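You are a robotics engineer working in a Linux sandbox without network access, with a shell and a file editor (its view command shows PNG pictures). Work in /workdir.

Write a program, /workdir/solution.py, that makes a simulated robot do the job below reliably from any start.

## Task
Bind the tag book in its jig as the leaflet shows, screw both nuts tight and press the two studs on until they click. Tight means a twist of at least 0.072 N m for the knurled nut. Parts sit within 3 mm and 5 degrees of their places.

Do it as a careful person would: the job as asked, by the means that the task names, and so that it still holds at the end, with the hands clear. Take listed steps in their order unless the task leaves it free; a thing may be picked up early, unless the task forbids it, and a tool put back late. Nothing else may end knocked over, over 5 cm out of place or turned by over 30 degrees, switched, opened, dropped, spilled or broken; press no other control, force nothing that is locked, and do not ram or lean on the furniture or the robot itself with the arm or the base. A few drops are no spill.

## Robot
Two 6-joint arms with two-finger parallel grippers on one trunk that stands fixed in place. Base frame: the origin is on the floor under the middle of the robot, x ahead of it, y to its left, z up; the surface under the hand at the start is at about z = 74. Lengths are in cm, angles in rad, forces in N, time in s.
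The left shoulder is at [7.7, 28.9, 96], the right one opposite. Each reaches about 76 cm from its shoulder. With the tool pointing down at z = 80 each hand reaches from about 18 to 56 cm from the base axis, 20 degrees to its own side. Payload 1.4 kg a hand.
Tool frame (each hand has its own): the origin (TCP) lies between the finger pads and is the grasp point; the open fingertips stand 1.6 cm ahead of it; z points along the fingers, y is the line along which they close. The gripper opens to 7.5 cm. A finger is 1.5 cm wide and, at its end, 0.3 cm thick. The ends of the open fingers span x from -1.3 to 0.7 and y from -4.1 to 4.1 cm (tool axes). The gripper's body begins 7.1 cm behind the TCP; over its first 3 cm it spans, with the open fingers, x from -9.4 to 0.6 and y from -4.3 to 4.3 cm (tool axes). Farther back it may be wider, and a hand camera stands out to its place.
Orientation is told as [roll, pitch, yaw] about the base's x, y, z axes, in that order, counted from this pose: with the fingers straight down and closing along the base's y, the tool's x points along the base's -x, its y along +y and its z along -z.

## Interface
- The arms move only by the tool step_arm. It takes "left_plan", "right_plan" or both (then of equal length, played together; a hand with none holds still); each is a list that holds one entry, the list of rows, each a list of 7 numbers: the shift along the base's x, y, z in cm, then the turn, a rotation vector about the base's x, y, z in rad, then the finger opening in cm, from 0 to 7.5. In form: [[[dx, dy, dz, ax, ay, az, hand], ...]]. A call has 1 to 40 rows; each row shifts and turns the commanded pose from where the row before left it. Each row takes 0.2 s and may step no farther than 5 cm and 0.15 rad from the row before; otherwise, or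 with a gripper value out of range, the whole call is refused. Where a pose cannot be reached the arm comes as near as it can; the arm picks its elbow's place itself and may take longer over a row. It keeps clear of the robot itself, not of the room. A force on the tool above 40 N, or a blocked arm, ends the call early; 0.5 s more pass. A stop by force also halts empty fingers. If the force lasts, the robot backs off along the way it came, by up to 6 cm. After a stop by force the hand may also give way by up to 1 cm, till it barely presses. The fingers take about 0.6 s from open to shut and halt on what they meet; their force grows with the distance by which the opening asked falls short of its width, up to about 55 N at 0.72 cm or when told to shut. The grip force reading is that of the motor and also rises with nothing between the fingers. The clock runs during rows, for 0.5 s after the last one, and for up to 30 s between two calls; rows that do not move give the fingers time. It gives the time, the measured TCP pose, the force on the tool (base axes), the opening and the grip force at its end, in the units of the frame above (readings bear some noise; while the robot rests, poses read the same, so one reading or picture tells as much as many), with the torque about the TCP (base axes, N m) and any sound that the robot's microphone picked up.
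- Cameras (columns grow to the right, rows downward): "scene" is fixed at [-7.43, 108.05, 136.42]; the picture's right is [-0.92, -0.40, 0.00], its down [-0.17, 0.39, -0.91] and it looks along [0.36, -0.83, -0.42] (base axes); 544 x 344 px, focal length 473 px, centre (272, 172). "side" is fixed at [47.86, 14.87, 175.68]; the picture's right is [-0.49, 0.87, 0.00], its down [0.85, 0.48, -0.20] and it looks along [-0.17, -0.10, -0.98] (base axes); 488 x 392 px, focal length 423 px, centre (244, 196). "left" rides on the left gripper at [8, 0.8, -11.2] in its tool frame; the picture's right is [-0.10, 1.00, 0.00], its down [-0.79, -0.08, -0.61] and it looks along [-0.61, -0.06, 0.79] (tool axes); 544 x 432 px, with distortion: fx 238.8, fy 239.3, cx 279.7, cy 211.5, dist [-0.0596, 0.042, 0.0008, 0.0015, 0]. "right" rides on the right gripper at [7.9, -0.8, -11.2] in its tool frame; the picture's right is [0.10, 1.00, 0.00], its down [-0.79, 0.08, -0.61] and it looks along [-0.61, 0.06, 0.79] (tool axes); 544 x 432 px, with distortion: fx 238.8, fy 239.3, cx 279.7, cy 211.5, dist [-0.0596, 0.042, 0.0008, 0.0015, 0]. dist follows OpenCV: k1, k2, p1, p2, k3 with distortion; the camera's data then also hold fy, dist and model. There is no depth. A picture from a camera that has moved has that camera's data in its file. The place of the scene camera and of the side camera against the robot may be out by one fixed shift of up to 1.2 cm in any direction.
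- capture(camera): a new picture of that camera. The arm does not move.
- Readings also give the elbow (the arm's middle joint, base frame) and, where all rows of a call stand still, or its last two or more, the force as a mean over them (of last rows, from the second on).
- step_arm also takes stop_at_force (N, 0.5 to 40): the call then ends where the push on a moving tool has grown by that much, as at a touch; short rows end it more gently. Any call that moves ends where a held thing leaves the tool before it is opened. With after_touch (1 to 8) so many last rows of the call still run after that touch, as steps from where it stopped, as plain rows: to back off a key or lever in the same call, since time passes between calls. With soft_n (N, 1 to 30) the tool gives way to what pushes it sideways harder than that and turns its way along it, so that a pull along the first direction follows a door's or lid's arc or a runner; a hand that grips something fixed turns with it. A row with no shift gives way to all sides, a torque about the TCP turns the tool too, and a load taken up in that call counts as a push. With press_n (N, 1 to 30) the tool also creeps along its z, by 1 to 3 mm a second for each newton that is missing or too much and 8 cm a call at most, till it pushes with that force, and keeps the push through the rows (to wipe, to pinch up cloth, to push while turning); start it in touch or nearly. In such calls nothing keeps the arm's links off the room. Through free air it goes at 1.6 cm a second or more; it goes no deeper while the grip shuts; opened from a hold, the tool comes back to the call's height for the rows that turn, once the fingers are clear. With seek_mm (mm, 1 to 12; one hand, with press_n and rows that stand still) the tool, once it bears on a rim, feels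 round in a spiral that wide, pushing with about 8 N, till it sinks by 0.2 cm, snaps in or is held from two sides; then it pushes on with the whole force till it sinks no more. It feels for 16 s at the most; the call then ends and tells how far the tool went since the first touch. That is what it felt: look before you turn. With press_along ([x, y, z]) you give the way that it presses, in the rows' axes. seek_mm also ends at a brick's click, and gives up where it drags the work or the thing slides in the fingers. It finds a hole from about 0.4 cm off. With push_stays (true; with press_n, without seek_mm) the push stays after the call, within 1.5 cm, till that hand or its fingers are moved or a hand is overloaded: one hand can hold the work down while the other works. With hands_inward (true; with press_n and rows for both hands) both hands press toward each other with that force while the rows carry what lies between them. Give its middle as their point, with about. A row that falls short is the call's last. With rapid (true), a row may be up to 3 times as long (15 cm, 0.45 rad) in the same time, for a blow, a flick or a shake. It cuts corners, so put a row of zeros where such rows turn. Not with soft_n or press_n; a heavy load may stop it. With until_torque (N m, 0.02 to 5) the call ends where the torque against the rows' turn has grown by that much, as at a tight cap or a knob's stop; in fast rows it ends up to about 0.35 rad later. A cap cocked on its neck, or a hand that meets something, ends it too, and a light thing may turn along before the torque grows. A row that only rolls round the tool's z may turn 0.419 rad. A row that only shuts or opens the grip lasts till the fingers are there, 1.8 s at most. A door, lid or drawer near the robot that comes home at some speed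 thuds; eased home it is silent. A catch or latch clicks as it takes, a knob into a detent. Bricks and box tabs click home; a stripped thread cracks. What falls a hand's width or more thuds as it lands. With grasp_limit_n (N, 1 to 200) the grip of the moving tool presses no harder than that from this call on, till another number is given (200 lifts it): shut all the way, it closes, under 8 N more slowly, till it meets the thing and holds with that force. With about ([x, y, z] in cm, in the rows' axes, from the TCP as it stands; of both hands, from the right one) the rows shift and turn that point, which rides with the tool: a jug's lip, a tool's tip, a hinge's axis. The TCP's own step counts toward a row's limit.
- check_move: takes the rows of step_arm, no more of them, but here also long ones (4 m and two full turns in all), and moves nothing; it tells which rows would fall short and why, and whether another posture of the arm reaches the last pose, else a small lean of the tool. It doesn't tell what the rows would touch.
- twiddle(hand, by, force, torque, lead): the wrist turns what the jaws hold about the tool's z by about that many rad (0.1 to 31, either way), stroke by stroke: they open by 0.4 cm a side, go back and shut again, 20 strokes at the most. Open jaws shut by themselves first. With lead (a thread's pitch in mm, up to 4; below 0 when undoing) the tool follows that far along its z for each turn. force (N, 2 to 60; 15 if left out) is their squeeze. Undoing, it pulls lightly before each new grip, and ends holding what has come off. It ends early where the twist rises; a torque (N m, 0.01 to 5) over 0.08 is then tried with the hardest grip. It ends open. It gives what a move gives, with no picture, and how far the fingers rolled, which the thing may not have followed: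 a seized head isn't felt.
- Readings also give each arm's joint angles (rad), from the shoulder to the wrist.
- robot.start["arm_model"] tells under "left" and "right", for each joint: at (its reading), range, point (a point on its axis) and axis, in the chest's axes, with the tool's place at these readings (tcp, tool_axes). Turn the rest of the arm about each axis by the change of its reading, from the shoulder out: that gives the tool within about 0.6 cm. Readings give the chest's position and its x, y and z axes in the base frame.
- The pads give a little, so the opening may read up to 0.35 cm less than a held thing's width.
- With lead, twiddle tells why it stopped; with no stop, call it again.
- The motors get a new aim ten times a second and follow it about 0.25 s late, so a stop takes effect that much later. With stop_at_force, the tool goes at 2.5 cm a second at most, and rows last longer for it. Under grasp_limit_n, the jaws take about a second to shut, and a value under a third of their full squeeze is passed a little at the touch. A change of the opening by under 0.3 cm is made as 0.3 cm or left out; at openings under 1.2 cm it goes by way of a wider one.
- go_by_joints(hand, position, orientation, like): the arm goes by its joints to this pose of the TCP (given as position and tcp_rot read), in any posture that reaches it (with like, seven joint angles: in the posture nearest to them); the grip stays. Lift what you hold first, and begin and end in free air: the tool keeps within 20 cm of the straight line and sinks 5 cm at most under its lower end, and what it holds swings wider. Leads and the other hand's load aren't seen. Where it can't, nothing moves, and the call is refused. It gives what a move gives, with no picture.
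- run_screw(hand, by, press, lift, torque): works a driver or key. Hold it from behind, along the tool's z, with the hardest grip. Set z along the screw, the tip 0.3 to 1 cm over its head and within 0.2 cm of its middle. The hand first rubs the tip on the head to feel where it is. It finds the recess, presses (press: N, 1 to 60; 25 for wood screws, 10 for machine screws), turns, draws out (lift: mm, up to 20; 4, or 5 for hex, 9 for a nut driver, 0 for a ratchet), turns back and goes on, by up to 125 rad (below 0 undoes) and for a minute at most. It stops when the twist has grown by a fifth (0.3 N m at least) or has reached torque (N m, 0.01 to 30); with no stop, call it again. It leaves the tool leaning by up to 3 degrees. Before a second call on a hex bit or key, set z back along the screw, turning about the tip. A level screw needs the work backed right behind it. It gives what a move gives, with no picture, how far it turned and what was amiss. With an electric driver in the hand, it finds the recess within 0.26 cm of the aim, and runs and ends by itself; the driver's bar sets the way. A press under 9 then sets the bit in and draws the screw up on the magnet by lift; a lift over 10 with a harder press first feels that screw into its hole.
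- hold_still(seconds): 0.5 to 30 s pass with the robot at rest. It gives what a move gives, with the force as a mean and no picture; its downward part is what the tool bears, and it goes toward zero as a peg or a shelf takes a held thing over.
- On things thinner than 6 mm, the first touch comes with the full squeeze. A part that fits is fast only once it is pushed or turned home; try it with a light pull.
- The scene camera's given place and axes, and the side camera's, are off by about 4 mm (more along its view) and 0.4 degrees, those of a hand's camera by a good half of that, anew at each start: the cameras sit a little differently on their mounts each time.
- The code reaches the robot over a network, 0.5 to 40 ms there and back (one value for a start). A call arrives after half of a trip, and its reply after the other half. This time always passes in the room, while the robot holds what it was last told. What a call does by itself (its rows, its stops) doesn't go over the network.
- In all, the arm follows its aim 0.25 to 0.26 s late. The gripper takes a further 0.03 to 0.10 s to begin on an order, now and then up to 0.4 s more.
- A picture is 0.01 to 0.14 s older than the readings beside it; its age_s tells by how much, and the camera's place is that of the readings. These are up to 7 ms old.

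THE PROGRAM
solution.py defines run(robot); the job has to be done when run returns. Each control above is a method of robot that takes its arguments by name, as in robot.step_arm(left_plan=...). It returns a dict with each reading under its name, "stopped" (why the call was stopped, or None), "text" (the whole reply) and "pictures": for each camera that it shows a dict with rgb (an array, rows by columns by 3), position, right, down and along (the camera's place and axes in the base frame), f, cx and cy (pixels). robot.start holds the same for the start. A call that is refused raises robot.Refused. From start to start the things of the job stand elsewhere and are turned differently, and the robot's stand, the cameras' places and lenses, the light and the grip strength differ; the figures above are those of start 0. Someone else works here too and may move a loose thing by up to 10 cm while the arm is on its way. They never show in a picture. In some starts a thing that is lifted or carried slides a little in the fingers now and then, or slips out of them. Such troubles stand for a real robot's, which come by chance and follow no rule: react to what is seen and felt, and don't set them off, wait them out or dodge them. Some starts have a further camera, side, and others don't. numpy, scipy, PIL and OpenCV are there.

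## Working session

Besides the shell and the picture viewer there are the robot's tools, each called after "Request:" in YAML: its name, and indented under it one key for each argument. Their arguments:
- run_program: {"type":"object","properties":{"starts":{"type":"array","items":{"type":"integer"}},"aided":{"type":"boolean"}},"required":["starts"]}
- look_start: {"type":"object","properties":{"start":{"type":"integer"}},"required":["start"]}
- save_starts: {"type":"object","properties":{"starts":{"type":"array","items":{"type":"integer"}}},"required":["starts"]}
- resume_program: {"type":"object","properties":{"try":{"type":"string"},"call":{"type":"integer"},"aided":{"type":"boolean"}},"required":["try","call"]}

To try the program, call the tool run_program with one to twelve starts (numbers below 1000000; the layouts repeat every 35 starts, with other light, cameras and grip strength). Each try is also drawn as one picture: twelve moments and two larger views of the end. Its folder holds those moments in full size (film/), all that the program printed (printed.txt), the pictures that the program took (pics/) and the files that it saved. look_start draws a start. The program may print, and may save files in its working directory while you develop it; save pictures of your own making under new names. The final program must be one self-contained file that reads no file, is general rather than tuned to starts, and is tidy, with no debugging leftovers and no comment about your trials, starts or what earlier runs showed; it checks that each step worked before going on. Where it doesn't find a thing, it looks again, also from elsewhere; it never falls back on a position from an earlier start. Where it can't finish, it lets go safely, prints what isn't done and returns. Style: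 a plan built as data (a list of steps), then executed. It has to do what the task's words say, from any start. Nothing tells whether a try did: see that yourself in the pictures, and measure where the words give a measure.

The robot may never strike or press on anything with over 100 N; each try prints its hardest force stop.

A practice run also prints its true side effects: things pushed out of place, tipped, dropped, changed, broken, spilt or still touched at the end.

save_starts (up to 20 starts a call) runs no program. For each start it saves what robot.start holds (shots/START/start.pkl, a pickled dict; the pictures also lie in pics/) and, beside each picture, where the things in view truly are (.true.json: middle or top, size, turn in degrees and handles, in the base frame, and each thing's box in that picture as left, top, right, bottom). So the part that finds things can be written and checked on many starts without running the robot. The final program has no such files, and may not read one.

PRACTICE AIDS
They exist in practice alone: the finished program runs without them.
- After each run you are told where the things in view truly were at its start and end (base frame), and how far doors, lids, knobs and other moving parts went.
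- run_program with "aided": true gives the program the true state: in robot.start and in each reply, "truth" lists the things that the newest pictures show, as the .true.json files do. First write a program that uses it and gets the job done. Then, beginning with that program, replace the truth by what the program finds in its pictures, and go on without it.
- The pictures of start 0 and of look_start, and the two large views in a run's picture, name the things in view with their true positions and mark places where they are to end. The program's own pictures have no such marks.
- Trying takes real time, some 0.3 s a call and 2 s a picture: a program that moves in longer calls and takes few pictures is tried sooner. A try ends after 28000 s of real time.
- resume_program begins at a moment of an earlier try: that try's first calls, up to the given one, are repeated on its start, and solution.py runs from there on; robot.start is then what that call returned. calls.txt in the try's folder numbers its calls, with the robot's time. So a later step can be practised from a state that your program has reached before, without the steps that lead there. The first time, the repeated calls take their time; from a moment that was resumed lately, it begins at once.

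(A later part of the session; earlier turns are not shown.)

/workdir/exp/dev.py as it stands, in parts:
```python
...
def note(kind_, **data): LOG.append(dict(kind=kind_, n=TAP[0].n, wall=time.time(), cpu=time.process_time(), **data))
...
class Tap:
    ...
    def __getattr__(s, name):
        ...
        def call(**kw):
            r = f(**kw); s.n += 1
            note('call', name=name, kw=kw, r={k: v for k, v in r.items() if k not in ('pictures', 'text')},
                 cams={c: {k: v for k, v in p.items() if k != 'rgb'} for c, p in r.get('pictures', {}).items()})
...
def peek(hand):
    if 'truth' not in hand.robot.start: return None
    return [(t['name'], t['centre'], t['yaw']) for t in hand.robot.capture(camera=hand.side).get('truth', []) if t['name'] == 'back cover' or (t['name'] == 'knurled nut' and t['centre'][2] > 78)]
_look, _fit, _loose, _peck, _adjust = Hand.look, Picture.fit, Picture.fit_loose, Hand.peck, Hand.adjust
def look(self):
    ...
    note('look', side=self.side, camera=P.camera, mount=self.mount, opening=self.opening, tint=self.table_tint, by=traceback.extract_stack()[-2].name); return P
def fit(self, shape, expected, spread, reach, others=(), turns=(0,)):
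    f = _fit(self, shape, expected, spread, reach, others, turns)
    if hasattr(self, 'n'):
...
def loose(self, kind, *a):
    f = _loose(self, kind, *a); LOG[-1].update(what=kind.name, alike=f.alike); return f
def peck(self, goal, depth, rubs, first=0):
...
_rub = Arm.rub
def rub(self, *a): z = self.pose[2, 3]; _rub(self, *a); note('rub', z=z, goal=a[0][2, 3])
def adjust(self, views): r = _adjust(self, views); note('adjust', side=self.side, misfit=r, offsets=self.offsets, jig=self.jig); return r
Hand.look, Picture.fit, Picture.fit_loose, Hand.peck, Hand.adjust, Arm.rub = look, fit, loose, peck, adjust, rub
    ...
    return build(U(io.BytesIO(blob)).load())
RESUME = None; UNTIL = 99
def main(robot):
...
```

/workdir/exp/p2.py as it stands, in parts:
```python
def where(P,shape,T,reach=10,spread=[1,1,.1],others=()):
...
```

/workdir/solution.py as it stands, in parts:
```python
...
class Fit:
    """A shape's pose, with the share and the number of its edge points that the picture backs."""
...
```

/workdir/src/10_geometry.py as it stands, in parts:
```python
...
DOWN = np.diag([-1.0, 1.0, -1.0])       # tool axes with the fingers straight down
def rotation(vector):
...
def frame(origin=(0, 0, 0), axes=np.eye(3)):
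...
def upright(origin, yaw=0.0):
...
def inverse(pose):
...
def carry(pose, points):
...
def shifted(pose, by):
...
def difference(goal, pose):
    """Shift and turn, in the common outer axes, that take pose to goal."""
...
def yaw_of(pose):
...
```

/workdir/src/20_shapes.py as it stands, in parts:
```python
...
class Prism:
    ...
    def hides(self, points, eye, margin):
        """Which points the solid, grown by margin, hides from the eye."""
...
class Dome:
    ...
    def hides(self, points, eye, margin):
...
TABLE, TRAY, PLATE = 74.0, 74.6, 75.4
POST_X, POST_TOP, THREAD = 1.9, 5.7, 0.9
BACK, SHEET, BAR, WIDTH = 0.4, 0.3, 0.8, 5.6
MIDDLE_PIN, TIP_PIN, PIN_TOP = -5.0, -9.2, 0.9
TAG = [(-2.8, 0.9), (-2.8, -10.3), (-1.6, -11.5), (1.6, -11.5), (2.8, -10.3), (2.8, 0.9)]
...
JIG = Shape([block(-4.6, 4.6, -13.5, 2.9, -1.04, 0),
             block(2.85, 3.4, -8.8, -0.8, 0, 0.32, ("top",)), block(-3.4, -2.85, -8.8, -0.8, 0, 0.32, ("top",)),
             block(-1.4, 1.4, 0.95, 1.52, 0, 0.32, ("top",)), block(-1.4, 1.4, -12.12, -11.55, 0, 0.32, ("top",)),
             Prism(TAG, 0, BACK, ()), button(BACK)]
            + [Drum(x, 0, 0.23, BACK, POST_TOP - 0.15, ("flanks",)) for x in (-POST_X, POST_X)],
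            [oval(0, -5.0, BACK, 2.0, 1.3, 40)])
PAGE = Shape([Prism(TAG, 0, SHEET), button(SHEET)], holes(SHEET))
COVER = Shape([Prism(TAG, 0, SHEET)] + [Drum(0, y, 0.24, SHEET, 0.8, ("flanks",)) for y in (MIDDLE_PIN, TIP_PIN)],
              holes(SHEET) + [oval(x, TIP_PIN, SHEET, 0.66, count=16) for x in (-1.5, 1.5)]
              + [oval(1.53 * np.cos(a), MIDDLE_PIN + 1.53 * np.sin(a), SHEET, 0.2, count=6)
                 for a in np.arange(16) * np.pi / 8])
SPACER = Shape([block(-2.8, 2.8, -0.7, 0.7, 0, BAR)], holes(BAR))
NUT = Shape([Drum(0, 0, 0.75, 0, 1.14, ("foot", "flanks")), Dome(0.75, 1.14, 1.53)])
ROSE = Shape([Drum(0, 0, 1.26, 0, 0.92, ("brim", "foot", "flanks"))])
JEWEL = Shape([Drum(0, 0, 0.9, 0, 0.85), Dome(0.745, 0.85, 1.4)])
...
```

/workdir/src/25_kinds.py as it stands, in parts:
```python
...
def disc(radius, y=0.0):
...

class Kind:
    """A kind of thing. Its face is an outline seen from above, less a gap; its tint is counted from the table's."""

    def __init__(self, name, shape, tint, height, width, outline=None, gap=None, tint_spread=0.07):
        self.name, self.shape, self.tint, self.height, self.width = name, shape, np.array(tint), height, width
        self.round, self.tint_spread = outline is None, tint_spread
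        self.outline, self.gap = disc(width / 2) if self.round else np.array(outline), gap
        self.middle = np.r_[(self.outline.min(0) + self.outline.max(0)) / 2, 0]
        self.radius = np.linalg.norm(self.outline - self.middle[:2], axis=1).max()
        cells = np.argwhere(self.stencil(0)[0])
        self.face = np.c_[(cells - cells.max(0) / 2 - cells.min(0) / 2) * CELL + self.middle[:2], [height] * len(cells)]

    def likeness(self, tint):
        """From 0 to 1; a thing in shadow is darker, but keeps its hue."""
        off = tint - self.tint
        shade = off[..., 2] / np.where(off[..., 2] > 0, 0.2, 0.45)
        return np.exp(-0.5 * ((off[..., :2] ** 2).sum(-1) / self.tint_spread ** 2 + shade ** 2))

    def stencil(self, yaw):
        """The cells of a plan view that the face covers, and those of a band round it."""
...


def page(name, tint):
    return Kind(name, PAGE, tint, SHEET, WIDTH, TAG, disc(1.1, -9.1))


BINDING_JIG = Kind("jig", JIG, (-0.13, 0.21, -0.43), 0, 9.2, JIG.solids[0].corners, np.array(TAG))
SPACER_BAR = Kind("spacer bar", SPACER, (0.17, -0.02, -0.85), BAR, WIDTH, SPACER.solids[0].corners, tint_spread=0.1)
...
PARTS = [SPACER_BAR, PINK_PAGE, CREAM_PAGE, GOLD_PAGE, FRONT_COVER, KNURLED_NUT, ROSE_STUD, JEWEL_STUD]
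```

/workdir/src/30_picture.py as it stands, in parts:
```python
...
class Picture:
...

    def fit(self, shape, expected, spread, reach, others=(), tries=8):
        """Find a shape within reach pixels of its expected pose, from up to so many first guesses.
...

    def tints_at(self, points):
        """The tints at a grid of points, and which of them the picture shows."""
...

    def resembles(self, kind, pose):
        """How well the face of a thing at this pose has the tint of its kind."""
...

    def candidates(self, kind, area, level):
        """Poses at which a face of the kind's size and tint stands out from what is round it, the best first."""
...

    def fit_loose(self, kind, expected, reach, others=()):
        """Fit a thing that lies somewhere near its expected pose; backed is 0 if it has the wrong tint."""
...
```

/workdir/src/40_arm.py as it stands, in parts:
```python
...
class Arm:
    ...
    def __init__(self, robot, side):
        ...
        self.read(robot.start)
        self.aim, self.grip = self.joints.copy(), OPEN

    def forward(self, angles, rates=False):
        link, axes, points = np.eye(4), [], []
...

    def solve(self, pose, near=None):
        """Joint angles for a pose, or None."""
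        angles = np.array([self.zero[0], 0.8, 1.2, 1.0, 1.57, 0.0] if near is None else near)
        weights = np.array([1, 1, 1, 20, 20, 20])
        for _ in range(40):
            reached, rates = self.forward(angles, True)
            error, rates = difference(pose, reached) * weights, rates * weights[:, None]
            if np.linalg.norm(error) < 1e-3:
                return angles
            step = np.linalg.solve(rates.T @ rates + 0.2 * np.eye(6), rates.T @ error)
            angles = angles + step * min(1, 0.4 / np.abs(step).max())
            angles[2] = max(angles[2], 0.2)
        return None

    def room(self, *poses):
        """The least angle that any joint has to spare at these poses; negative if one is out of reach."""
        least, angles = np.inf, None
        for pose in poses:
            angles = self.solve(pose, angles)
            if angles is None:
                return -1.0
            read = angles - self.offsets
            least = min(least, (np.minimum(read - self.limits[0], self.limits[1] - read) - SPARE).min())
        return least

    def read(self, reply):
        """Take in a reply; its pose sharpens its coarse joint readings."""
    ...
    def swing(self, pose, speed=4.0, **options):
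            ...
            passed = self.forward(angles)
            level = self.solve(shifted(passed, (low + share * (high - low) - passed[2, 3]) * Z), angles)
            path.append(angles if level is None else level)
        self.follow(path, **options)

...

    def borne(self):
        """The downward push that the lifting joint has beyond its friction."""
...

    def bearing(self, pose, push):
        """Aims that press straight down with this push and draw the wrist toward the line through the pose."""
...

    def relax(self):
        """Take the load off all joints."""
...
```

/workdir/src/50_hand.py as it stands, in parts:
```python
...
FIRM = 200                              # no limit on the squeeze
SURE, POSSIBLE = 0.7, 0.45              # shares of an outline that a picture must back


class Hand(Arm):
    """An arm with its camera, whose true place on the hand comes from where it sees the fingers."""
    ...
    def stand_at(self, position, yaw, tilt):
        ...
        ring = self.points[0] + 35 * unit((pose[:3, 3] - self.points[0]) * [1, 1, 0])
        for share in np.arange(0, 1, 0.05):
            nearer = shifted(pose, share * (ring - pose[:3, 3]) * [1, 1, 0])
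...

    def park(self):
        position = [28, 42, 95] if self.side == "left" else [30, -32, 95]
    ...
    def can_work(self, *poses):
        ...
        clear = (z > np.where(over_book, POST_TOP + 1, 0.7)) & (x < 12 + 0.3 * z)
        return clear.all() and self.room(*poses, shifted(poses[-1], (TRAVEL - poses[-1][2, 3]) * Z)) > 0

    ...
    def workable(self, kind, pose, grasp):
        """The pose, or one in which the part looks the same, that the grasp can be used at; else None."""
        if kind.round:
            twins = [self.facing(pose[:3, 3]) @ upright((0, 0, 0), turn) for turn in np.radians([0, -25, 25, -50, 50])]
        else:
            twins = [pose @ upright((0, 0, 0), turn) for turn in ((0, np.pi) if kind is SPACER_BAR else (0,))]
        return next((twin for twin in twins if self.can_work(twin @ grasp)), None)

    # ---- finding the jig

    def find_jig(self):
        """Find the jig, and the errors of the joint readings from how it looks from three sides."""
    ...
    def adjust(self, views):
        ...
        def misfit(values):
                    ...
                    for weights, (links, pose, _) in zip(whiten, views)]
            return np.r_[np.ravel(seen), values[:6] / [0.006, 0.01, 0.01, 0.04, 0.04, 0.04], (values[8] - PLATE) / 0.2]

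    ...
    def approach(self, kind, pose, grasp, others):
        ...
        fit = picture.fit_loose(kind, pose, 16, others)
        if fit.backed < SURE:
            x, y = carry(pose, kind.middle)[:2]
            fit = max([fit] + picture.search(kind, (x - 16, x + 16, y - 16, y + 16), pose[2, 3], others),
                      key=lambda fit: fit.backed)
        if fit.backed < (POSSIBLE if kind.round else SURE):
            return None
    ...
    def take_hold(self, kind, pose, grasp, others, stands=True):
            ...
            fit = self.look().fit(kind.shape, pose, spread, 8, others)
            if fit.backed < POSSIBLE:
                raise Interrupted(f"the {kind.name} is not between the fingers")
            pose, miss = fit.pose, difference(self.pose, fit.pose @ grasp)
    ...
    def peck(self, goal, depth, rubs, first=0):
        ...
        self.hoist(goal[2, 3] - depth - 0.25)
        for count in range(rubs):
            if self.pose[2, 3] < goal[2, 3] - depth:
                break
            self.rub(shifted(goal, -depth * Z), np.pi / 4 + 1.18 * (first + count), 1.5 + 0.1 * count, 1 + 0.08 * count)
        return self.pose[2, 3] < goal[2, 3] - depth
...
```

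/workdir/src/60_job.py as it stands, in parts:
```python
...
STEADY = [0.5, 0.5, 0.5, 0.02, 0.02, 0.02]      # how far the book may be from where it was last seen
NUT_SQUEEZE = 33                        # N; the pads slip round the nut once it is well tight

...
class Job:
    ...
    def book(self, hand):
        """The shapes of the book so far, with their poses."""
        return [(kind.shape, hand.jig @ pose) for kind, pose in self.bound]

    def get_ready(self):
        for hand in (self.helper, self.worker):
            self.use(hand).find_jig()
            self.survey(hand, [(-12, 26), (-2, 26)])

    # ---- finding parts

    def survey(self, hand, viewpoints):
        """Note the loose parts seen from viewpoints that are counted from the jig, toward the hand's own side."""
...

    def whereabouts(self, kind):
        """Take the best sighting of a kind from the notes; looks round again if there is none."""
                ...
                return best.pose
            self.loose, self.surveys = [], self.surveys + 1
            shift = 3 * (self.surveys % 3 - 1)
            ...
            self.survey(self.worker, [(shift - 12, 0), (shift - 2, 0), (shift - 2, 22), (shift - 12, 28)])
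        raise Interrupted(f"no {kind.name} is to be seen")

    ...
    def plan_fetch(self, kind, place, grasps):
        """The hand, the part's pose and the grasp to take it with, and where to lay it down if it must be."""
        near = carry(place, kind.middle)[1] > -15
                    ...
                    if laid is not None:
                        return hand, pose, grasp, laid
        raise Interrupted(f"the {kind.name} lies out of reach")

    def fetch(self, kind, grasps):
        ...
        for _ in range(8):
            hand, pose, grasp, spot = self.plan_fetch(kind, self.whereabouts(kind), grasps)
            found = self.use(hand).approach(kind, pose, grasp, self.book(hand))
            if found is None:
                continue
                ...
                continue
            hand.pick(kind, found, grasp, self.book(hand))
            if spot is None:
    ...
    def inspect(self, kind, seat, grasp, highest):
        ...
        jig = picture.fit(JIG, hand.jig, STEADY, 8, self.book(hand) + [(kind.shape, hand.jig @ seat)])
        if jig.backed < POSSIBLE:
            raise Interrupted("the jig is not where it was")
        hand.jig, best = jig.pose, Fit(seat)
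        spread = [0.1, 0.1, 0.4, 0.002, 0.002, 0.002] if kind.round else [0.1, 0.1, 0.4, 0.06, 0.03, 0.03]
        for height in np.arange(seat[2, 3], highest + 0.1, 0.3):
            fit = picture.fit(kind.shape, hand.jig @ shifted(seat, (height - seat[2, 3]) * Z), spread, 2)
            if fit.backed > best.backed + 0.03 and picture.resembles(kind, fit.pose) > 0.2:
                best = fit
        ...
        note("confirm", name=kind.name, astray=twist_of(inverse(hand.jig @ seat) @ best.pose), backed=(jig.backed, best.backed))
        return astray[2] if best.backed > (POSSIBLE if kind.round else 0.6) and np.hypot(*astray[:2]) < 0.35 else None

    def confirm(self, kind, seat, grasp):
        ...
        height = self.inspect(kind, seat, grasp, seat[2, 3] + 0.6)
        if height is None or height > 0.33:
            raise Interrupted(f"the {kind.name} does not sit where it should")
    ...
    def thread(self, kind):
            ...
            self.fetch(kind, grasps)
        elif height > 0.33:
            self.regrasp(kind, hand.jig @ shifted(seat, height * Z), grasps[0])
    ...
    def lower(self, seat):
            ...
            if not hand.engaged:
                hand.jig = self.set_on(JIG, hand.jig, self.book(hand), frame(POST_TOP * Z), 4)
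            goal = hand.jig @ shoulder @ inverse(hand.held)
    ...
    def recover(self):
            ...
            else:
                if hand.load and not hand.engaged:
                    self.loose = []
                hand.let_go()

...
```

```bash
cd /workdir && cat > /tmp/ed.py <<'E'
def edit(path, *pairs):
    path='/workdir/src/'+path if '/' not in path else path
    s=open(path).read()
    for old,new in pairs:
        if isinstance(old,tuple):
            a=s.index(old[0]); b=s.index(old[1],a+1) if old[1] else len(s); s=s[:a]+new+s[b:]
        else:
            assert s.count(old)==1,(s.count(old),old); s=s.replace(old,new)
    open(path,'w').write(s)
E
cp /tmp/ed.py tools/ed.py; python3 - <<'E'
import sys; sys.path.insert(0,'/workdir/tools')
from ed import edit
edit('25_kinds.py',
(('class Kind:','        self.middle = '),'''class Kind:
    """A kind of thing. Its face is an outline seen from above, less a gap. Its tint, counted from the table's,
    lies in three ranges. sure is the share of its edges that a picture must back."""

    def __init__(self, name, shape, ranges, height, width, outline=None, gap=None, sure=0.76):
        self.name, self.shape, self.height, self.width, self.sure = name, shape, height, width, sure
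        self.tint, self.leeway = np.mean(ranges, axis=1), np.ptp(ranges, axis=1) / 2
        self.round = outline is None
        self.outline, self.gap = disc(width / 2) if self.round else np.array(outline), gap
'''),
(('    def likeness(','    def stencil('),'''    def likeness(self, tint):
        """From 0 to 1, for the tints of single pixels."""
        return np.exp(-0.5 * (((tint - self.tint) / np.hypot(0.04, 0.65 * self.leeway)) ** 2).sum(-1))

'''),
(('def page(','PARTS ='),'''def page(name, *ranges):
    return Kind(name, PAGE, ranges, SHEET, WIDTH, TAG, disc(1.1, -9.1))


BINDING_JIG = Kind("jig", JIG, [(-0.24, -0.03), (0.1, 0.32), (-1.0, -0.1)], 0, 9.2, JIG.solids[0].corners,
                   np.array(TAG))
SPACER_BAR = Kind("spacer bar", SPACER, [(-0.02, 0.34), (-0.17, 0.18), (-1.8, -0.3)], BAR, WIDTH,
                  SPACER.solids[0].corners, sure=0.7)
PINK_PAGE = page("pink page", (0.13, 0.34), (0.16, 0.32), (-0.6, 0.45))
CREAM_PAGE = page("cream page", (-0.08, 0.03), (0.01, 0.1), (-0.5, 0.55))
GOLD_PAGE = page("gold page", (0.04, 0.2), (-0.5, -0.22), (-0.9, 0.3))
FRONT_COVER = Kind("front cover", COVER, [(-0.88, -0.45), (0.08, 0.28), (-0.9, 0.1)], SHEET, WIDTH, TAG, sure=0.6)
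KNURLED_NUT = Kind("nut", NUT, [(0.0, 0.24), (-0.6, -0.14), (-1.2, 0.25)], 1.14, 1.5)
ROSE_STUD = Kind("rose stud", ROSE, [(0.45, 0.98), (0.04, 0.34), (-1.8, -0.5)], 0.92, 2.8, sure=0.45)
JEWEL_STUD = Kind("jewel stud", JEWEL, [(-0.45, -0.05), (0.35, 0.82), (-1.2, -0.05)], 1.1, 1.8, sure=0.45)
'''))
edit('30_picture.py',
('others=(), tries=8):','others=(), tries=12):'),
(('    def resembles(','    def candidates('),'''    def resembles(self, kind, pose, others=()):
        """Whether enough shows of the face of a thing at this pose, and it has the tint of its kind."""
        face = carry(pose, kind.face)
        found, shown = (row[0] for row in self.tints_at(face[None]))
        for other, its_pose in others:
            back = inverse(its_pose)
            shown &= ~other.hides(carry(back, face), carry(back, self.camera[:3, 3]), 0)
        if shown.mean() < 0.3:
            return False
        return (np.abs(np.median(found[shown], axis=0) - self.table_tint - kind.tint) < kind.leeway).all()

'''),
(('    def fit_loose(',None),'''    def fit_loose(self, kind, expected, reach, others=(), tries=12):
        """Fit a thing that lies somewhere near its expected pose; backed is 0 if it has the wrong tint."""
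        spread = [1.5, 1.5, 0.3, 0.003, 0.003, 0.003] if kind.round else [1.5, 1.5, 1, 0.05, 0.05, 0.12]
        fit = self.fit(kind.shape, expected, spread, reach, others, tries)
        fit.backed *= self.resembles(kind, fit.pose, others)
        return fit

    def search(self, kind, area, level, others=()):
        """The fits of all things of a kind that stand in an area at about this level, the best first."""
        fits = []
        for middle in self.candidates(kind, area, level):
            ends = (0,) if kind.round or kind is SPACER_BAR else (0, np.pi)
            poses = [middle @ upright((0, 0, 0), end) @ frame(-kind.middle) for end in ends]
            fits += [max((self.fit_loose(kind, pose, 9, others, 7) for pose in poses), key=lambda fit: fit.backed)
                     ] if self.resembles(kind, poses[0], others) else []
        return sorted((fit for fit in fits if fit.backed > kind.sure), key=lambda fit: -fit.backed)
'''))
edit('40_arm.py',
(('    def solve(','    def read('),'''    def solve(self, pose, near=None):
        """The joint angles that come nearest to a pose. Out of reach, the tool's tilt gives way first."""
        angles = np.array([self.zero[0], 0.8, 1.2, 1.0, 1.57, 0.0] if near is None else near)
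        least, greatest = self.limits + self.offsets + np.outer([1, -1], SPARE / 2)
        weights = np.array([1, 1, 1, 7, 7, 7])
        for _ in range(50):
            reached, rates = self.forward(angles, True)
            error, rates = difference(pose, reached) * weights, rates * weights[:, None]
            rates = rates * np.where(rates.T @ error > 0, angles < greatest, angles > least)
            step = np.linalg.solve(rates.T @ rates + 0.1 * np.eye(6), rates.T @ error)
            angles = np.clip(angles + step * 0.4 / max(0.4, np.abs(step).max()), least, greatest)
            if np.abs(step).max() < 1e-4:
                break
        return angles

    def room(self, *poses):
        """The least angle that any joint has to spare at these poses; negative if one is out of reach."""
        least, angles = np.inf, None
        for pose in poses:
            angles = self.solve(pose, angles)
            read, miss = angles - self.offsets, np.linalg.norm(difference(pose, self.forward(angles)))
            spare = np.minimum(read - self.limits[0], self.limits[1] - read) - SPARE
            least = min(least, spare.min() if miss < 0.01 else -0.5 - miss)
        return least

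'''),
('''        if angles is None:
            raise Interrupted(f"the {self.side} arm cannot''','''        if np.linalg.norm(difference(pose, self.forward(angles))[:3]) > 2:
            raise Interrupted(f"the {self.side} arm cannot'''),
('''            level = self.solve(shifted(passed, (low + share * (high - low) - passed[2, 3]) * Z), angles)
            path.append(angles if level is None else level)
''','''            path.append(self.solve(shifted(passed, (low + share * (high - low) - passed[2, 3]) * Z), angles))
'''),
(('    def borne(','    def bearing('),''),
(('    def rub(','    def relax('),'''    def rub(self, pose, heading, push):
        """Bear down and rub once to and fro across the line through the pose; adapts the force to the swing."""
        middle, way = self.bearing(pose, push), np.array([np.cos(heading), np.sin(heading), 0])
        stroke = self.leads_for(self.rubbing * way) * [0, 0, 0, 1, 1, 1]
        stroke += self.lead[:, 1] * np.tanh(stroke / 0.007)
        self.send([middle + share * stroke for share in (0.5, 1, 1, 0, -0.5, -1, -1, 0)])
        swing = difference(pose, self.pose)[:3] @ way
        self.rubbing = np.clip(self.rubbing + 1.2 * (0.15 - max(swing, 0)), 0.3, 2)

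'''),
('''        self.aim, self.grip = self.joints.copy(), OPEN
''','''        self.aim, self.grip = self.joints.copy(), OPEN
        self.rubbing = 0.8                                  # N
'''))
edit('50_hand.py',
(('        for share in np.arange(0, 1, 0.05):','    def park('),'''        choices = [shifted(pose, share * (ring - pose[:3, 3]) * [1, 1, 0]) for share in np.arange(0, 0.8, 0.05)]
        self.travel(max(choices, key=lambda choice: min(self.room(choice), 0)), grip=OPEN)

'''),
('self.room(*poses, shifted(poses[-1], (TRAVEL - poses[-1][2, 3]) * Z)) > 0','self.room(*poses, shifted(poses[-1], 2 * Z)) > 0'),
(('    def find_jig(','    def adjust('),'''    def spot_jig(self):
        """Look for the jig from one place after the other. Yields each fit with its picture."""
        for x, y in ((40, 2), (48, 8), (34, -6), (44, 14), (42, -4)):
            self.stand_at([x, y * self.outward, 101], 0, -12)
            picture = self.look()
            if self.home is None:
                self.table_tint = picture.table_tint = picture.common_tint((28, 64, -48, 48))
            for fit in picture.search(BINDING_JIG, (25, 75, -35, 35), PLATE)[:1]:
                yield picture.fit(JIG, fit.pose, LOOSELY, 5, tries=24), picture

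    def find_jig(self):
        """Find the jig; the first time, also the errors of the joint readings from how it looks from three sides."""
        for fit, picture in self.spot_jig():
            self.jig = upright(fit.pose[:3, 3], yaw_of(fit.pose))
            if self.home is not None:
                return
            if self.calibrate([(self.links, inverse(picture.camera) @ fit.pose, fit.information)]):
                self.home = self.jig
                return
            self.offsets = np.zeros(6)
        raise Interrupted(f"the {self.side} camera does not find the jig")

    def calibrate(self, views):
        misfit = self.adjust(views)
        for yaw, tilt, offset in ((0, -20, [-1, 2, 13]), (-45, -25, [-2, 3, 12]), (-85, -30, [-2, 5, 12])):
            self.stand_at(carry(self.jig, BINDING_JIG.middle) + offset * np.array([1, self.outward, 1]),
                          yaw * self.outward, tilt)
            picture = self.look()
            fit = picture.fit(JIG, self.jig, LOOSELY, 24, tries=24)
            if fit.backed > SURE:
                views.append((self.links, inverse(picture.camera) @ fit.pose, fit.information))
                misfit = self.adjust(views)
        return len(views) > 2 and misfit < 2.2

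'''),
('[0.006, 0.01, 0.01, 0.04, 0.04, 0.04], (values[8] - PLATE) / 0.2]','JOINT_ERRORS, (values[8] - PLATE) / 0.2]'),
('''must back
''','''must back
LOOSELY = [2, 2, 2, 0.08, 0.08, 0.08]   # how far the jig may be from where a first look puts it
JOINT_ERRORS = [0.006, 0.008, 0.008, 0.05, 0.05, 0.05]
'''),
('''        if fit.backed < SURE:
            x, y''','''        if fit.backed < max(kind.sure, SURE):
            x, y'''),
('if fit.backed < (POSSIBLE if kind.round else SURE):','if fit.backed < 0.9 * kind.sure:'),
(('        if kind.round:\n            tries = ','        if fit.backed < POSSIBLE:\n            raise Interrupted(f"the {kind.name} has shifted'),
'''        if kind.round:
            near, far = [0.15, 0.15, 0.02, 0.002, 0.002, 0.002], [0.5, 0.5, 0.3, 0.15, 0.15, 0.002]
        else:
            near, far = [0.15, 0.2, 0.2, 0.05, 0.02, 0.02], [0.2, 0.7, 0.7, 0.25, 0.03, 0.03]
        fit = picture.fit(kind.shape, expected, near, 4)
        if fit.backed < SURE:
            again = picture.fit(kind.shape, expected, far, 16, tries=24)
            fit = again if again.backed > 1.2 * fit.backed else fit
'''),
('''        for count in range(rubs):
''','''        self.rubbing = min(self.rubbing, 1.0)
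        for count in range(rubs):
'''),
(', 1.5 + 0.1 * count, 1 + 0.08 * count)',', 1.5 + 0.1 * count)'))
edit('25_kinds.py',('                   np.array(TAG))','                   np.array(TAG), sure=0.5)'))
edit('60_job.py',
('''        return [(kind.shape, hand.jig @ pose) for kind, pose in self.bound]
''','''        return [(kind.shape, hand.jig @ pose) for kind, pose in self.bound]

    def fixtures(self, hand):
        return [(JIG, hand.jig)] + self.book(hand)
'''),
('''            self.use(hand).find_jig()
            self.survey(hand, [(-12, 26), (-2, 26)])
''','''            if hand.home is None:
                self.use(hand).find_jig()
                self.survey(hand, [(-12, 26), (-2, 26)])
'''),
(('    def survey(','    def whereabouts('),'''    def survey(self, hand, viewpoints, kinds=PARTS):
        """Note the loose parts seen from viewpoints that are counted from the jig, toward the hand's own side."""
        x, y = carry(hand.home, BINDING_JIG.middle)[:2]
        for ahead, aside in viewpoints:
            self.use(hand).stand_at([x + ahead, y + aside * hand.outward, 96], 0, -10)
            picture, area = hand.look(), (x - 24, x + 12, hand.pose[1, 3] - 28, hand.pose[1, 3] + 28)
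            for kind in kinds:
                for fit in picture.search(kind, area, TRAY + 0.4 * (kind.height == SHEET), self.fixtures(hand)):
                    self.remember(hand, kind, fit.pose, fit.backed)

    def remember(self, hand, kind, pose, backed=2.0):
        """Note a part, unless the book or a part that was seen better explains the sight."""
        x, y, _ = carry(inverse(hand.jig) @ pose, kind.middle)
        new = Sighting(kind, inverse(hand.home) @ pose, backed)
        rivals = [seen for seen in self.loose if seen.overlaps(new)]
        if not (abs(x) < 4 and -13 < y < 2.5) and all(backed > rival.backed for rival in rivals):
            self.loose = [seen for seen in self.loose if seen not in rivals] + [new]

'''),
(('            self.loose, self.surveys = [], ','        raise Interrupted(f"no {kind'),'''            self.surveys += 1
            shift = 3 * (self.surveys % 3 - 1)
            self.survey(self.worker, [(shift - 12, 0), (shift - 2, 0), (shift - 2, 22), (shift - 12, 28)], [kind])
            self.survey(self.helper, [(shift - 12, 26), (shift - 2, 20)], [kind])
'''),
('and where to lay it down if it must be."""','and where to lay it down if it must be;\n        None if it is out of reach."""'),
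('''                        return hand, pose, grasp, laid
        raise Interrupted(f"the {kind.name} lies out of reach")
''','''                        return hand, pose, grasp, laid
        return None
'''),
('''            hand, pose, grasp, spot = self.plan_fetch(kind, self.whereabouts(kind), grasps)
            found = self.use(hand).approach(kind, pose, grasp, self.book(hand))
''','''            plan = self.plan_fetch(kind, self.whereabouts(kind), grasps)
            if plan is None:
                continue
            hand, pose, grasp, spot = plan
            found = self.use(hand).approach(kind, pose, grasp, self.fixtures(hand))
'''),
('hand.pick(kind, found, grasp, self.book(hand))','hand.pick(kind, found, grasp, self.fixtures(hand))'),
('''        if jig.backed < POSSIBLE:
            raise Interrupted("the jig is not where it was")
''','''        if jig.backed < 0.6:
            hand.find_jig()
            raise Interrupted("the jig is not where it was")
'''),
('''spread, 2)
            if fit.backed > best.backed + 0.03 and picture.resembles(kind, fit.pose) > 0.2:''','''spread, 2, tries=2)
            if fit.backed > best.backed + 0.03 and picture.resembles(kind, fit.pose):'''),
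('best.backed > (POSSIBLE if kind.round else 0.6) and','best.backed > 0.85 * kind.sure and'),
('if height is None or height > 0.33:','if height is None or height > SEATED:'),
('elif height > 0.33:','elif height > SEATED:'),
('''NUT_SQUEEZE =''','''SEATED = 0.45                           # a part that looks higher than this is held up
NUT_SQUEEZE ='''),
('frame(POST_TOP * Z), 4)','frame(POST_TOP * Z), 3)'),
('''                if hand.load and not hand.engaged:
                    self.loose = []
''','''                if hand.load and not hand.engaged:
                    self.loose = [seen for seen in self.loose if seen.kind is not hand.load]
'''))
edit('/workdir/exp/dev.py',
('''def fit(self, shape, expected, spread, reach, others=(), turns=(0,)):
    f = _fit(self, shape, expected, spread, reach, others, turns)''','''def fit(self, shape, expected, spread, reach, others=(), tries=12):
    f = _fit(self, shape, expected, spread, reach, others, tries)'''),
("LOG[-1].update(what=kind.name, alike=f.alike)","LOG[-1].update(what=kind.name, alike=float(f.backed > 0))"),
("            r = f(**kw); s.n += 1\n","            if s.n > MOST: raise RuntimeError('too long')\n            r = f(**kw); s.n += 1\n"),
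("RESUME = None; UNTIL = 99","RESUME = None; UNTIL = 99; MOST = 1300"),
("note('rub', z=z,","note('rub', force=self.rubbing, z=z,"))
E
cd tools; cat > m3.py <<'E'
from lib import *
import time
# survey pictures of logged runs through the current finder; compact score
tot={}
for r in sys.argv[1:]:
    L=log(r); pics=pictures(r,L); calls={e['n']:e for e in L if e['kind']=='call'}; j=state(r,1); j.loose=[]
    st=[e for e in L if e['kind']=='start'][0]['r']; jt=[t for t in st['truth'] if t['name']=='back cover'][0]['centre']; T={}; t0=time.process_time(); js=[]
    for e in L:
        if e['kind']=='look' and e['n']<28:
            h=j.worker if e['side']=='left' else j.helper
            P=load(pics[e['n']],e['mount'],e['opening']); P.camera=e['camera']; P.table_tint=h.table_tint
            if e['by'] in('find_jig','spot_jig'): js.append([round(P.fit(JIG,f.pose,LOOSELY,5,tries=24).backed,2) for f in P.search(BINDING_JIG,(25,75,-35,35),PLATE)])
            if e['by']!='survey': continue
            for t in calls[e['n']]['r'].get('truth',[]): T[t['name'],tuple(t['centre'])]=t
            x,y=carry(h.home,BINDING_JIG.middle)[:2]; a=(e['camera']@inverse(e['mount']))[1,3]
            for K in PARTS:
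                for f in P.search(K,(x-24,x+12,a-28,a+28),TRAY+.4*(K.height==SHEET),j.fixtures(h)): j.remember(h,K,f.pose,f.backed)
    out=[]
    for s in sorted(j.loose,key=lambda s:PARTS.index(s.kind)):
        p=carry(s.pose,s.kind.middle)+[jt[0],jt[1]+5.3,75.4]
        d=min([np.linalg.norm(p[:2]-t['centre'][:2]) for t in T.values() if s.kind.name.split()[0] in t['name'].split() and 'tray' not in t['name']]+[99])
        out.append('%s%d'%(s.kind.name[:2],s.backed*100)+('' if d<1.8 else '(FALSE %s)'%s.pose[:2,3].round()))
    print(r,js,len(out),' '.join(out),'%.1fs'%(time.process_time()-t0))
E
python3 m3.py 023:{0,16,18,19,2,3,32}
```

```text
023:0 [[np.float64(0.94)], [np.float64(0.94)]] 12 sp94 sp80 sp100 sp100 pi94 cr89 go94 fr97 nu86 nu96 ro85 je81 10.8s
023:16 [[np.float64(0.94)], [np.float64(0.97)]] 11 sp84 sp86 sp100 sp98 pi97 cr92 go90 fr94 nu98 ro88 je68 10.5s
023:18 [[np.float64(0.96), np.float64(0.55)], [np.float64(0.95)]] 12 sp100 sp94 sp100 sp88 pi94 cr98 go91 fr97 nu83 nu93 ro88 je80 10.3s
023:19 [[np.float64(0.99), np.float64(0.59)], [np.float64(0.96)]] 12 sp100 sp100 sp96 sp90 pi89 cr98 go92 fr98 nu96 nu89 ro88 je77 12.0s
023:2 [[np.float64(0.97)], [np.float64(0.96)]] 12 sp96 sp100 sp100 sp98 pi97 cr93 go90 fr95 nu79 nu95 ro82 je62 11.6s
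023:3 [[np.float64(0.95)], [np.float64(0.93)]] 12 sp94 sp96 sp100 sp100 pi97 cr96 go93 fr97 nu80 nu90 ro86 je78 11.2s
023:32 [[np.float64(0.98)], [np.float64(0.99), np.float64(0.62), np.float64(0.55)]] 12 sp98 sp94 sp100 sp100 pi97 cr98 go97 fr98 nu96 nu96 ro88 je73 11.6s
```

```bash
cd /workdir && python3 - <<'E'
import sys; sys.path.insert(0,'/workdir/tools')
from ed import edit
edit('25_kinds.py',("1.14, 1.5)","1.14, 1.5, sure=0.7)"))
E
cd tools; cat > mock.py <<'E'
from lib import *
import time
# ideal robot and ideal pictures: catches code errors and reach gaps. mock.py first_step runs...
def note(k,**d):
    if k=='trouble': print('   trouble',d)
def peek(h): return None
class Mock:
    class Refused(Exception): pass
    def __init__(s,job): s.job,s.n,s.rows,s.start=job,0,0,{}; s.cmd={h.side:h.forward(h.aim) for h in (job.worker,job.helper)}; s.q={h.side:h.aim for h in (job.worker,job.helper)}; s.o={'left':7.5,'right':7.5}
    def step_arm(s,**kw):
        s.n+=1; r={'stopped':None,'heard':'snap'}
        for h in (s.job.worker,s.job.helper):
            rows=kw.get(h.side+'_plan',[[]])[0]; assert len(rows)<=40; s.rows+=len(rows)
            for w in rows:
                assert np.isfinite(w).all() and 0<=w[6]<=7.5 and np.linalg.norm(w[:3])<=5 and np.linalg.norm(w[3:6])<=.15
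                s.cmd[h.side]=frame(s.cmd[h.side][:3,3]+w[:3],rotation(w[3:6])@s.cmd[h.side][:3,:3]); s.o[h.side]=max(w[6],h.load.width-.1 if h.load else 0)
            if rows:
                a=h.aim-h.lead[:,0]; s.q[h.side]=np.clip(s.q[h.side],a-h.lead[:,1]*.9,a+h.lead[:,1]*.9)
                if np.linalg.norm(difference(s.cmd[h.side],h.forward(h.aim)))>.01: print('drift',h.side)
                if (h.aim<h.limits[0]).any() or (h.aim>h.limits[1]).any(): print('limit',h.side,h.aim)
            p=h.forward(s.q[h.side]); q=np.zeros(7); q[MOVING]=s.q[h.side]
            r.update({h.side+'_position':p[:3,3],h.side+'_tcp_rot':Rotation.from_matrix(p[:3,:3]@DOWN).as_euler('xyz'),h.side+'_joint angles':q,h.side+'_opening':s.o[h.side],h.side+'_ft_torque':[0,0,0]})
        return r
class Pic:
    def __init__(s,h): s.camera=h.pose@h.mount; h.robot.n+=1
    def fit(s,shape,e,*a,**k): return Fit(e,backed=.95)
    def fit_loose(s,kind,e,*a,**k): return Fit(e,backed=.95)
    def search(s,*a,**k): return []
    def resembles(s,*a): return True
Hand.look=lambda h: Pic(h)
Hand.touch_down=lambda h,e: e
if __name__=='__main__':
  for r in sys.argv[2:]:
    j=state(r,1); m=Mock(j); j.worker.robot=j.helper.robot=m; out=[]; t0=time.process_time()
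    new=Job.__new__(Job)
    L=log(r); T={(t['name'],tuple(t['centre'])):t for e in L if e['kind'] in('start','call') and e['n']<27 for t in e['r'].get('truth',[])}
    j.loose=[s for s in j.loose if s.backed>.76 and not s.kind.round]; jt=[t for t in T.values() if t['name']=='back cover'][0]['centre']
    for t in T.values():
        for K in (KNURLED_NUT,ROSE_STUD,JEWEL_STUD):
            if K.name.split()[0] in t['name'].split(): j.loose.append(Sighting(K,frame([t['centre'][0]-jt[0],t['centre'][1]-jt[1]-5.3,TRAY-PLATE]),.9))
    for h in (j.worker,j.helper): h.rubbing=.8
    for k,(text,action,*args) in enumerate(PLAN):
        if k==0: continue
        if k<int(sys.argv[1]): j.bound.append((args[0],frame((BACK+sum(o.height for o,_ in j.bound))*Z))); continue
        n=m.n; ok=j.attempt(text,action,args); out.append('%d%s'%(m.n-n,'' if ok else '!'))
        if not ok: break
    print(r,out,'rows',m.rows,'cpu %d'%(time.process_time()-t0))
E
python3 mock.py 1 023:{0,2,3,16,18,19,32} 2>&1 | cut -c1-200 | tail -40
```

```text
Traceback (most recent call last):
  File "/workdir/tools/mock.py", line 45, in <module>
    n=m.n; ok=j.attempt(text,action,args); out.append('%d%s'%(m.n-n,'' if ok else '!'))
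              ~~~~~~~~~^^^^^^^^^^^^^^^^^^
  File "/workdir/src/60_job.py", line 370, in attempt
    action(self, *arguments)
    ~~~~~~^^^^^^^^^^^^^^^^^^
  File "/workdir/src/60_job.py", line 231, in thread
    self.confirm(kind, seat, grasps[0] if height is not None else inverse(hand.held))
    ~~~~~~~~~~~~^^^^^^^^^^^^^^^^^^^^^^^^^^^^^^^^^^^^^^^^^^^^^^^^^^^^^^^^^^^^^^^^^^^^^
  File "/workdir/src/60_job.py", line 201, in confirm
    height = self.inspect(kind, seat, grasp, seat[2, 3] + 0.6)
  File "/workdir/src/60_job.py", line 196, in inspect
    note("confirm", name=kind.name, astray=twist_of(inverse(hand.jig @ seat) @ best.pose), backed=(jig.backed, best.backed))
    ^^^^
NameError: name 'note' is not defined. Did you mean: 'None'?
```

```bash
cd /workdir/tools; sed -i 's/^class Mock:/import lib; lib.note,lib.peek=note,peek\nclass Mock:/' mock.py; python3 mock.py 1 023:{0,2,3,16,18,19,32} 2>&1 | cut -c1-200 | uniq -c | tail -40
```

```text
      1 drift right
      1 While trying to thread the fourth spacer bar: no spacer bar is to be seen
      1    trouble {'text': 'no spacer bar is to be seen'}
      1 023:0 ['23', '23', '24', '44', '44', '24', '53', '42', '165', '186', '22', '42'] rows 6001 cpu 5
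      1 While trying to thread the first spacer bar: no posture of the arm reaches there
      1    trouble {'text': 'no posture of the arm reaches there'}
      1 While trying to thread the first spacer bar: no posture of the arm reaches there
      1    trouble {'text': 'no posture of the arm reaches there'}
      1 While trying to thread the first spacer bar: no posture of the arm reaches there
      1    trouble {'text': 'no posture of the arm reaches there'}
      1 While trying to thread the first spacer bar: no posture of the arm reaches there
      1    trouble {'text': 'no posture of the arm reaches there'}
      1 While trying to thread the first spacer bar: no posture of the arm reaches there
      1    trouble {'text': 'no posture of the arm reaches there'}
      1 023:2 ['32!'] rows 72 cpu 1
      1 023:3 ['26', '25', '26', '42', '43', '23', '44', '42', '278', '258', '23', '45'] rows 6806 cpu 12
      1 drift right
      1 023:16 ['23', '23', '24', '42', '42', '24', '43', '40', '194', '181', '21', '41'] rows 5817 cpu 7
      1 While trying to thread the first spacer bar: the right arm cannot reach [ 53. -46.  85.]
      1    trouble {'text': 'the right arm cannot reach [ 53. -46.  85.]'}
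      1 While trying to press on the jewel stud: the left arm cannot reach [ 51. -12.  83.]
      1    trouble {'text': 'the left arm cannot reach [ 51. -12.  83.]'}
      1 While trying to press on the jewel stud: the left arm cannot reach [ 51. -12.  83.]
      1    trouble {'text': 'the left arm cannot reach [ 51. -12.  83.]'}
      1 While trying to press on the jewel stud: the left arm cannot reach [ 51. -12.  83.]
      1    trouble {'text': 'the left arm cannot reach [ 51. -12.  83.]'}
      1 While trying to press on the jewel stud: the left arm cannot reach [ 51. -12.  83.]
      1    trouble {'text': 'the left arm cannot reach [ 51. -12.  83.]'}
      1 While trying to press on the jewel stud: the left arm cannot reach [ 51. -12.  83.]
      1    trouble {'text': 'the left arm cannot reach [ 51. -12.  83.]'}
      1 023:18 ['12', '25', '23', '43', '43', '23', '24', '41', '237', '257', '22', '56!'] rows 6271 cpu 10
      1 023:19 ['42', '23', '43', '42', '24', '24', '23', '42', '165', '185', '22', '41'] rows 5870 cpu 5
      1 023:32 ['24', '23', '24', '44', '43', '24', '44', '43', '164', '185', '21', '41'] rows 5976 cpu 4
```

```bash
cd /workdir/tools; cat > d3.py <<'E'
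from lib import *
j=state('023:2',1); h=j.worker
for g in fitting_grasps(SPACER_BAR):
    P=[h.jig@frame(.4*Z)@g,h.jig@frame(6.7*Z)@g]; a=h.solve(P[0]); print(a.round(2),difference(P[0],h.forward(a)).round(3),round(h.room(*P),2),h.can_work(*P))
j=state('023:18',1); h=j.worker; seat=frame([0,TIP_PIN,4.8])
for g in fitting_grasps(JEWEL_STUD):
    w=h.workable(JEWEL_STUD,h.jig@seat,g)
    if w is not None:
        for dz in (0,2,4):
            p=shifted(w@g,dz*Z); a=h.solve(p); print(dz,a.round(2),difference(p,h.forward(a)).round(3))
        break
E
python3 d3.py
```

```text
[ 0.4   1.49  0.18  1.29  1.25 -1.14] [ 1.917 -0.808  0.206  0.014  0.032 -0.006] -3.26 False
[ 0.38  1.3   0.58  1.04  1.17 -1.15] [ 1.539 -0.6    0.158  0.018  0.044 -0.012] -2.85 False
[ 0.35  1.5   0.18  1.25  1.08 -1.17] [ 1.052 -0.381  0.094  0.004  0.01  -0.004] -2.17 False
[0.26 1.55 0.18 1.31 1.23 1.85] [ 0.329 -0.087  0.295  0.     0.    -0.006] -0.95 False
[0.24 1.57 0.18 1.29 1.15 1.83] [ 0.155 -0.038  0.243 -0.002 -0.009  0.   ] -0.79 False
[0.22 1.64 0.18 1.33 1.06 1.81] [ 2.208 -0.497  3.241 -0.027 -0.125  0.008] -4.46 False
[ 0.32  1.54  0.18  1.25  1.   -1.18] [ 1.658 -0.555  1.84  -0.017 -0.05  -0.005] -3.04 False
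[ 0.3   1.48  0.25  1.16  0.91 -1.19] [ 0. -0.  0.  0.  0. -0.] -0.93 False
[0.2  1.7  0.18 1.35 0.97 1.8 ] [ 3.822 -0.793  5.396 -0.042 -0.215  0.014] -7.16 False
[ 0.28  1.36  0.55  0.98  0.82 -1.19] [ 0. -0.  0.  0.  0. -0.] -0.51 False
0 [0.75 1.27 0.54 0.73 1.57 0.  ] [ 0. -0.  0.  0.  0. -0.]
2 [0.75 1.29 0.42 0.83 1.57 0.  ] [ 0. -0.  0.  0.  0. -0.]
4 [0.75 1.34 0.24 0.95 1.57 0.  ] [ 0.012 -0.012  0.004  0.006  0.006 -0.   ]
```

```bash
cd /workdir && python3 - <<'E'
import sys; sys.path.insert(0,'/workdir/tools')
from ed import edit
edit('40_arm.py',
('''            step = np.linalg.solve(rates.T @ rates + 0.1 * np.eye(6), rates.T @ error)
            angles = np.clip(angles + step * 0.4 / max(0.4, np.abs(step).max()), least, greatest)
''','''            step = np.linalg.solve(rates.T @ rates + (0.05 + 12 * np.linalg.norm(error)) * np.eye(6), rates.T @ error)
            angles = np.clip(angles + step, least, greatest)
'''))
E
cd tools; python3 d3.py; python3 mock.py 1 023:{0,2,3,16,18,19,32} 2>&1 | grep -v "trouble\|drift" | cut -c1-200 | uniq -c | tail -40
```

```text
[ 0.4   1.46  0.24  1.18  1.25 -1.13] [ 0.203 -0.076  0.023  0.043  0.1   -0.017] -0.83 False
[ 0.38  1.47  0.24  1.18  1.17 -1.14] [ 0.147 -0.049  0.016  0.029  0.071 -0.019] -0.76 False
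[ 0.35  1.47  0.24  1.18  1.08 -1.16] [ 0.093 -0.027  0.01   0.017  0.045 -0.016] -0.69 False
[0.26 1.52 0.24 1.28 1.23 1.86] [ 0.03  -0.006  0.002  0.004  0.013 -0.008] -0.59 False
[0.24 1.49 0.33 1.21 1.15 1.83] [ 0. -0.  0.  0.  0. -0.] -0.55 False
[0.22 1.43 0.5  1.09 1.06 1.82] [ 0. -0.  0.  0.  0. -0.] -0.11 False
[ 0.32  1.48  0.24  1.17  1.   -1.17] [ 0.044 -0.011  0.004  0.007  0.021 -0.01 ] -0.62 False
[ 0.3   1.48  0.26  1.16  0.91 -1.19] [ 0. -0.  0.  0.  0. -0.] -0.57 False
[0.2  1.41 0.58 1.01 0.97 1.82] [ 0. -0.  0.  0.  0. -0.] 0.14 True
[ 0.28  1.36  0.55  0.98  0.82 -1.19] [ 0. -0.  0.  0.  0. -0.] -0.51 False
0 [0.75 1.27 0.54 0.73 1.57 0.  ] [ 0. -0.  0.  0.  0. -0.]
2 [0.75 1.29 0.42 0.83 1.57 0.  ] [ 0. -0.  0.  0.  0. -0.]
4 [0.75 1.34 0.24 0.95 1.57 0.  ] [ 0.012 -0.012  0.004  0.006  0.006 -0.   ]
      1 While trying to thread the fourth spacer bar: no spacer bar is to be seen
      1 023:0 ['23', '23', '24', '44', '44', '24', '53', '42', '165', '186', '22', '42'] rows 6001 cpu 6
      1 While trying to thread the cream page: no cream page is to be seen
      1 While trying to thread the front cover: no front cover is to be seen
      1 023:2 ['44', '29', '26', '53', '27', '26', '42', '53', '277', '272', '21', '42'] rows 6799 cpu 16
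      1 023:3 ['23', '26', '26', '42', '43', '23', '44', '42', '278', '256', '23', '44'] rows 6755 cpu 13
      1 023:16 ['23', '23', '24', '42', '42', '24', '43', '40', '194', '181', '21', '41'] rows 5817 cpu 10
      1 023:18 ['44', '25', '23', '43', '43', '23', '24', '41', '237', '257', '22', '43'] rows 6489 cpu 11
      1 023:19 ['42', '23', '43', '42', '24', '24', '23', '42', '165', '185', '22', '41'] rows 5870 cpu 8
      1 023:32 ['24', '23', '24', '44', '43', '24', '44', '43', '164', '185', '21', '41'] rows 5976 cpu 7
```

```bash
cd /workdir/tools; cat > d4.py <<'E'
from lib import *
np.set_printoptions(precision=1)
for r in sys.argv[1:]:
    L=log(r); calls={e['n']:e for e in L if e['kind']=='call'}; looks={e['n']:e for e in L if e['kind']=='look'}; j=state(r,1); rows={}
    for e in L:
        if e['kind']=='fit' and e['shape']=='SPACER' and e['by'][-1] in('check_load','take_hold') and e['backed']>.75:
            side=looks[e['n']]['side']; m=e['n']-1
            while side+'_position' not in calls[m]['r']: m-=1
            cal=carry(e['camera']@e['pose'],[0,0,.4]); raw=carry(toolpose(calls[m]['r'],side)@e['mount']@e['pose'],[0,0,.4])
            T=[np.array(t['centre']) for t in calls[e['n']]['r']['truth'] if t['name']=='spacer bar']
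            if not T: continue
            t=min(T,key=lambda t:np.linalg.norm(t-cal))
            rows.setdefault((side[0],'book' if 'line_up' in e['by'] else 'tray' if abs(t[1]-j.worker.home[1,3])>20 else 'spot'),[]).append(np.r_[raw-t,cal-t]*10)
    print(r,(j.worker.offsets*1e3).round(),'  '.join('%s %s'%(k[0]+k[1],np.median(v,0).round().astype(int).tolist()) for k,v in sorted(rows.items())))
E
python3 d4.py 023:{0,2,3,16,18,19,32}
```

```text
023:0 [  0.   2.  -1. -21. -35.  23.] lbook [2, 0, -2, 3, -10, -1]  lspot [3, -1, -1, 2, -9, -1]  ltray [-1, -3, -3, 5, -7, -3]  rtray [-2, 1, -1, -1, 5, -7]
023:2 [  0.  16. -18. -49.  -6.   3.] lbook [3, -3, -3, 15, -5, -5]  lspot [1, 0, -3, 13, -4, -4]  rtray [-1, -1, -1, -2, -2, -3]
023:3 [  0.   7.  -3.   0. -44.   5.] lbook [1, -5, -1, -3, -12, 1]  lspot [-1, -5, -1, -5, -10, 2]  ltray [-1, -3, -2, 0, -9, -2]  rtray [1, -1, -1, 0, -3, -3]
023:16 [ -0.   9.   4. -25. -14.   6.] lbook [0, -3, 2, 2, -6, -3]  lspot [1, -2, 3, 1, -7, -2]  ltray [1, 0, -2, 4, -4, -5]  rtray [2, -1, -3, 12, -5, -2]
023:18 [ -0.  11.  -6.   1.  -1. -35.] lbook [-1, -3, 3, 0, -4, -2]  lspot [-3, -6, 3, -1, -5, -1]  ltray [-2, -1, -1, 0, -1, -5]  rtray [1, -4, 1, 4, -6, 1]
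023:19 [ 0. -4. -1. -9.  9. -0.] lbook [1, -1, 0, 4, 0, 2]  ltray [0, -3, -2, 2, 0, 0]
023:32 [  0.   4.   4. -15.  17. -58.] lbook [-3, 1, 0, 4, 2, -2]  lspot [-4, 0, 2, 2, 1, -1]  ltray [-3, 1, 0, 2, 5, -3]  rtray [0, -3, 2, -13, -4, -1]
```

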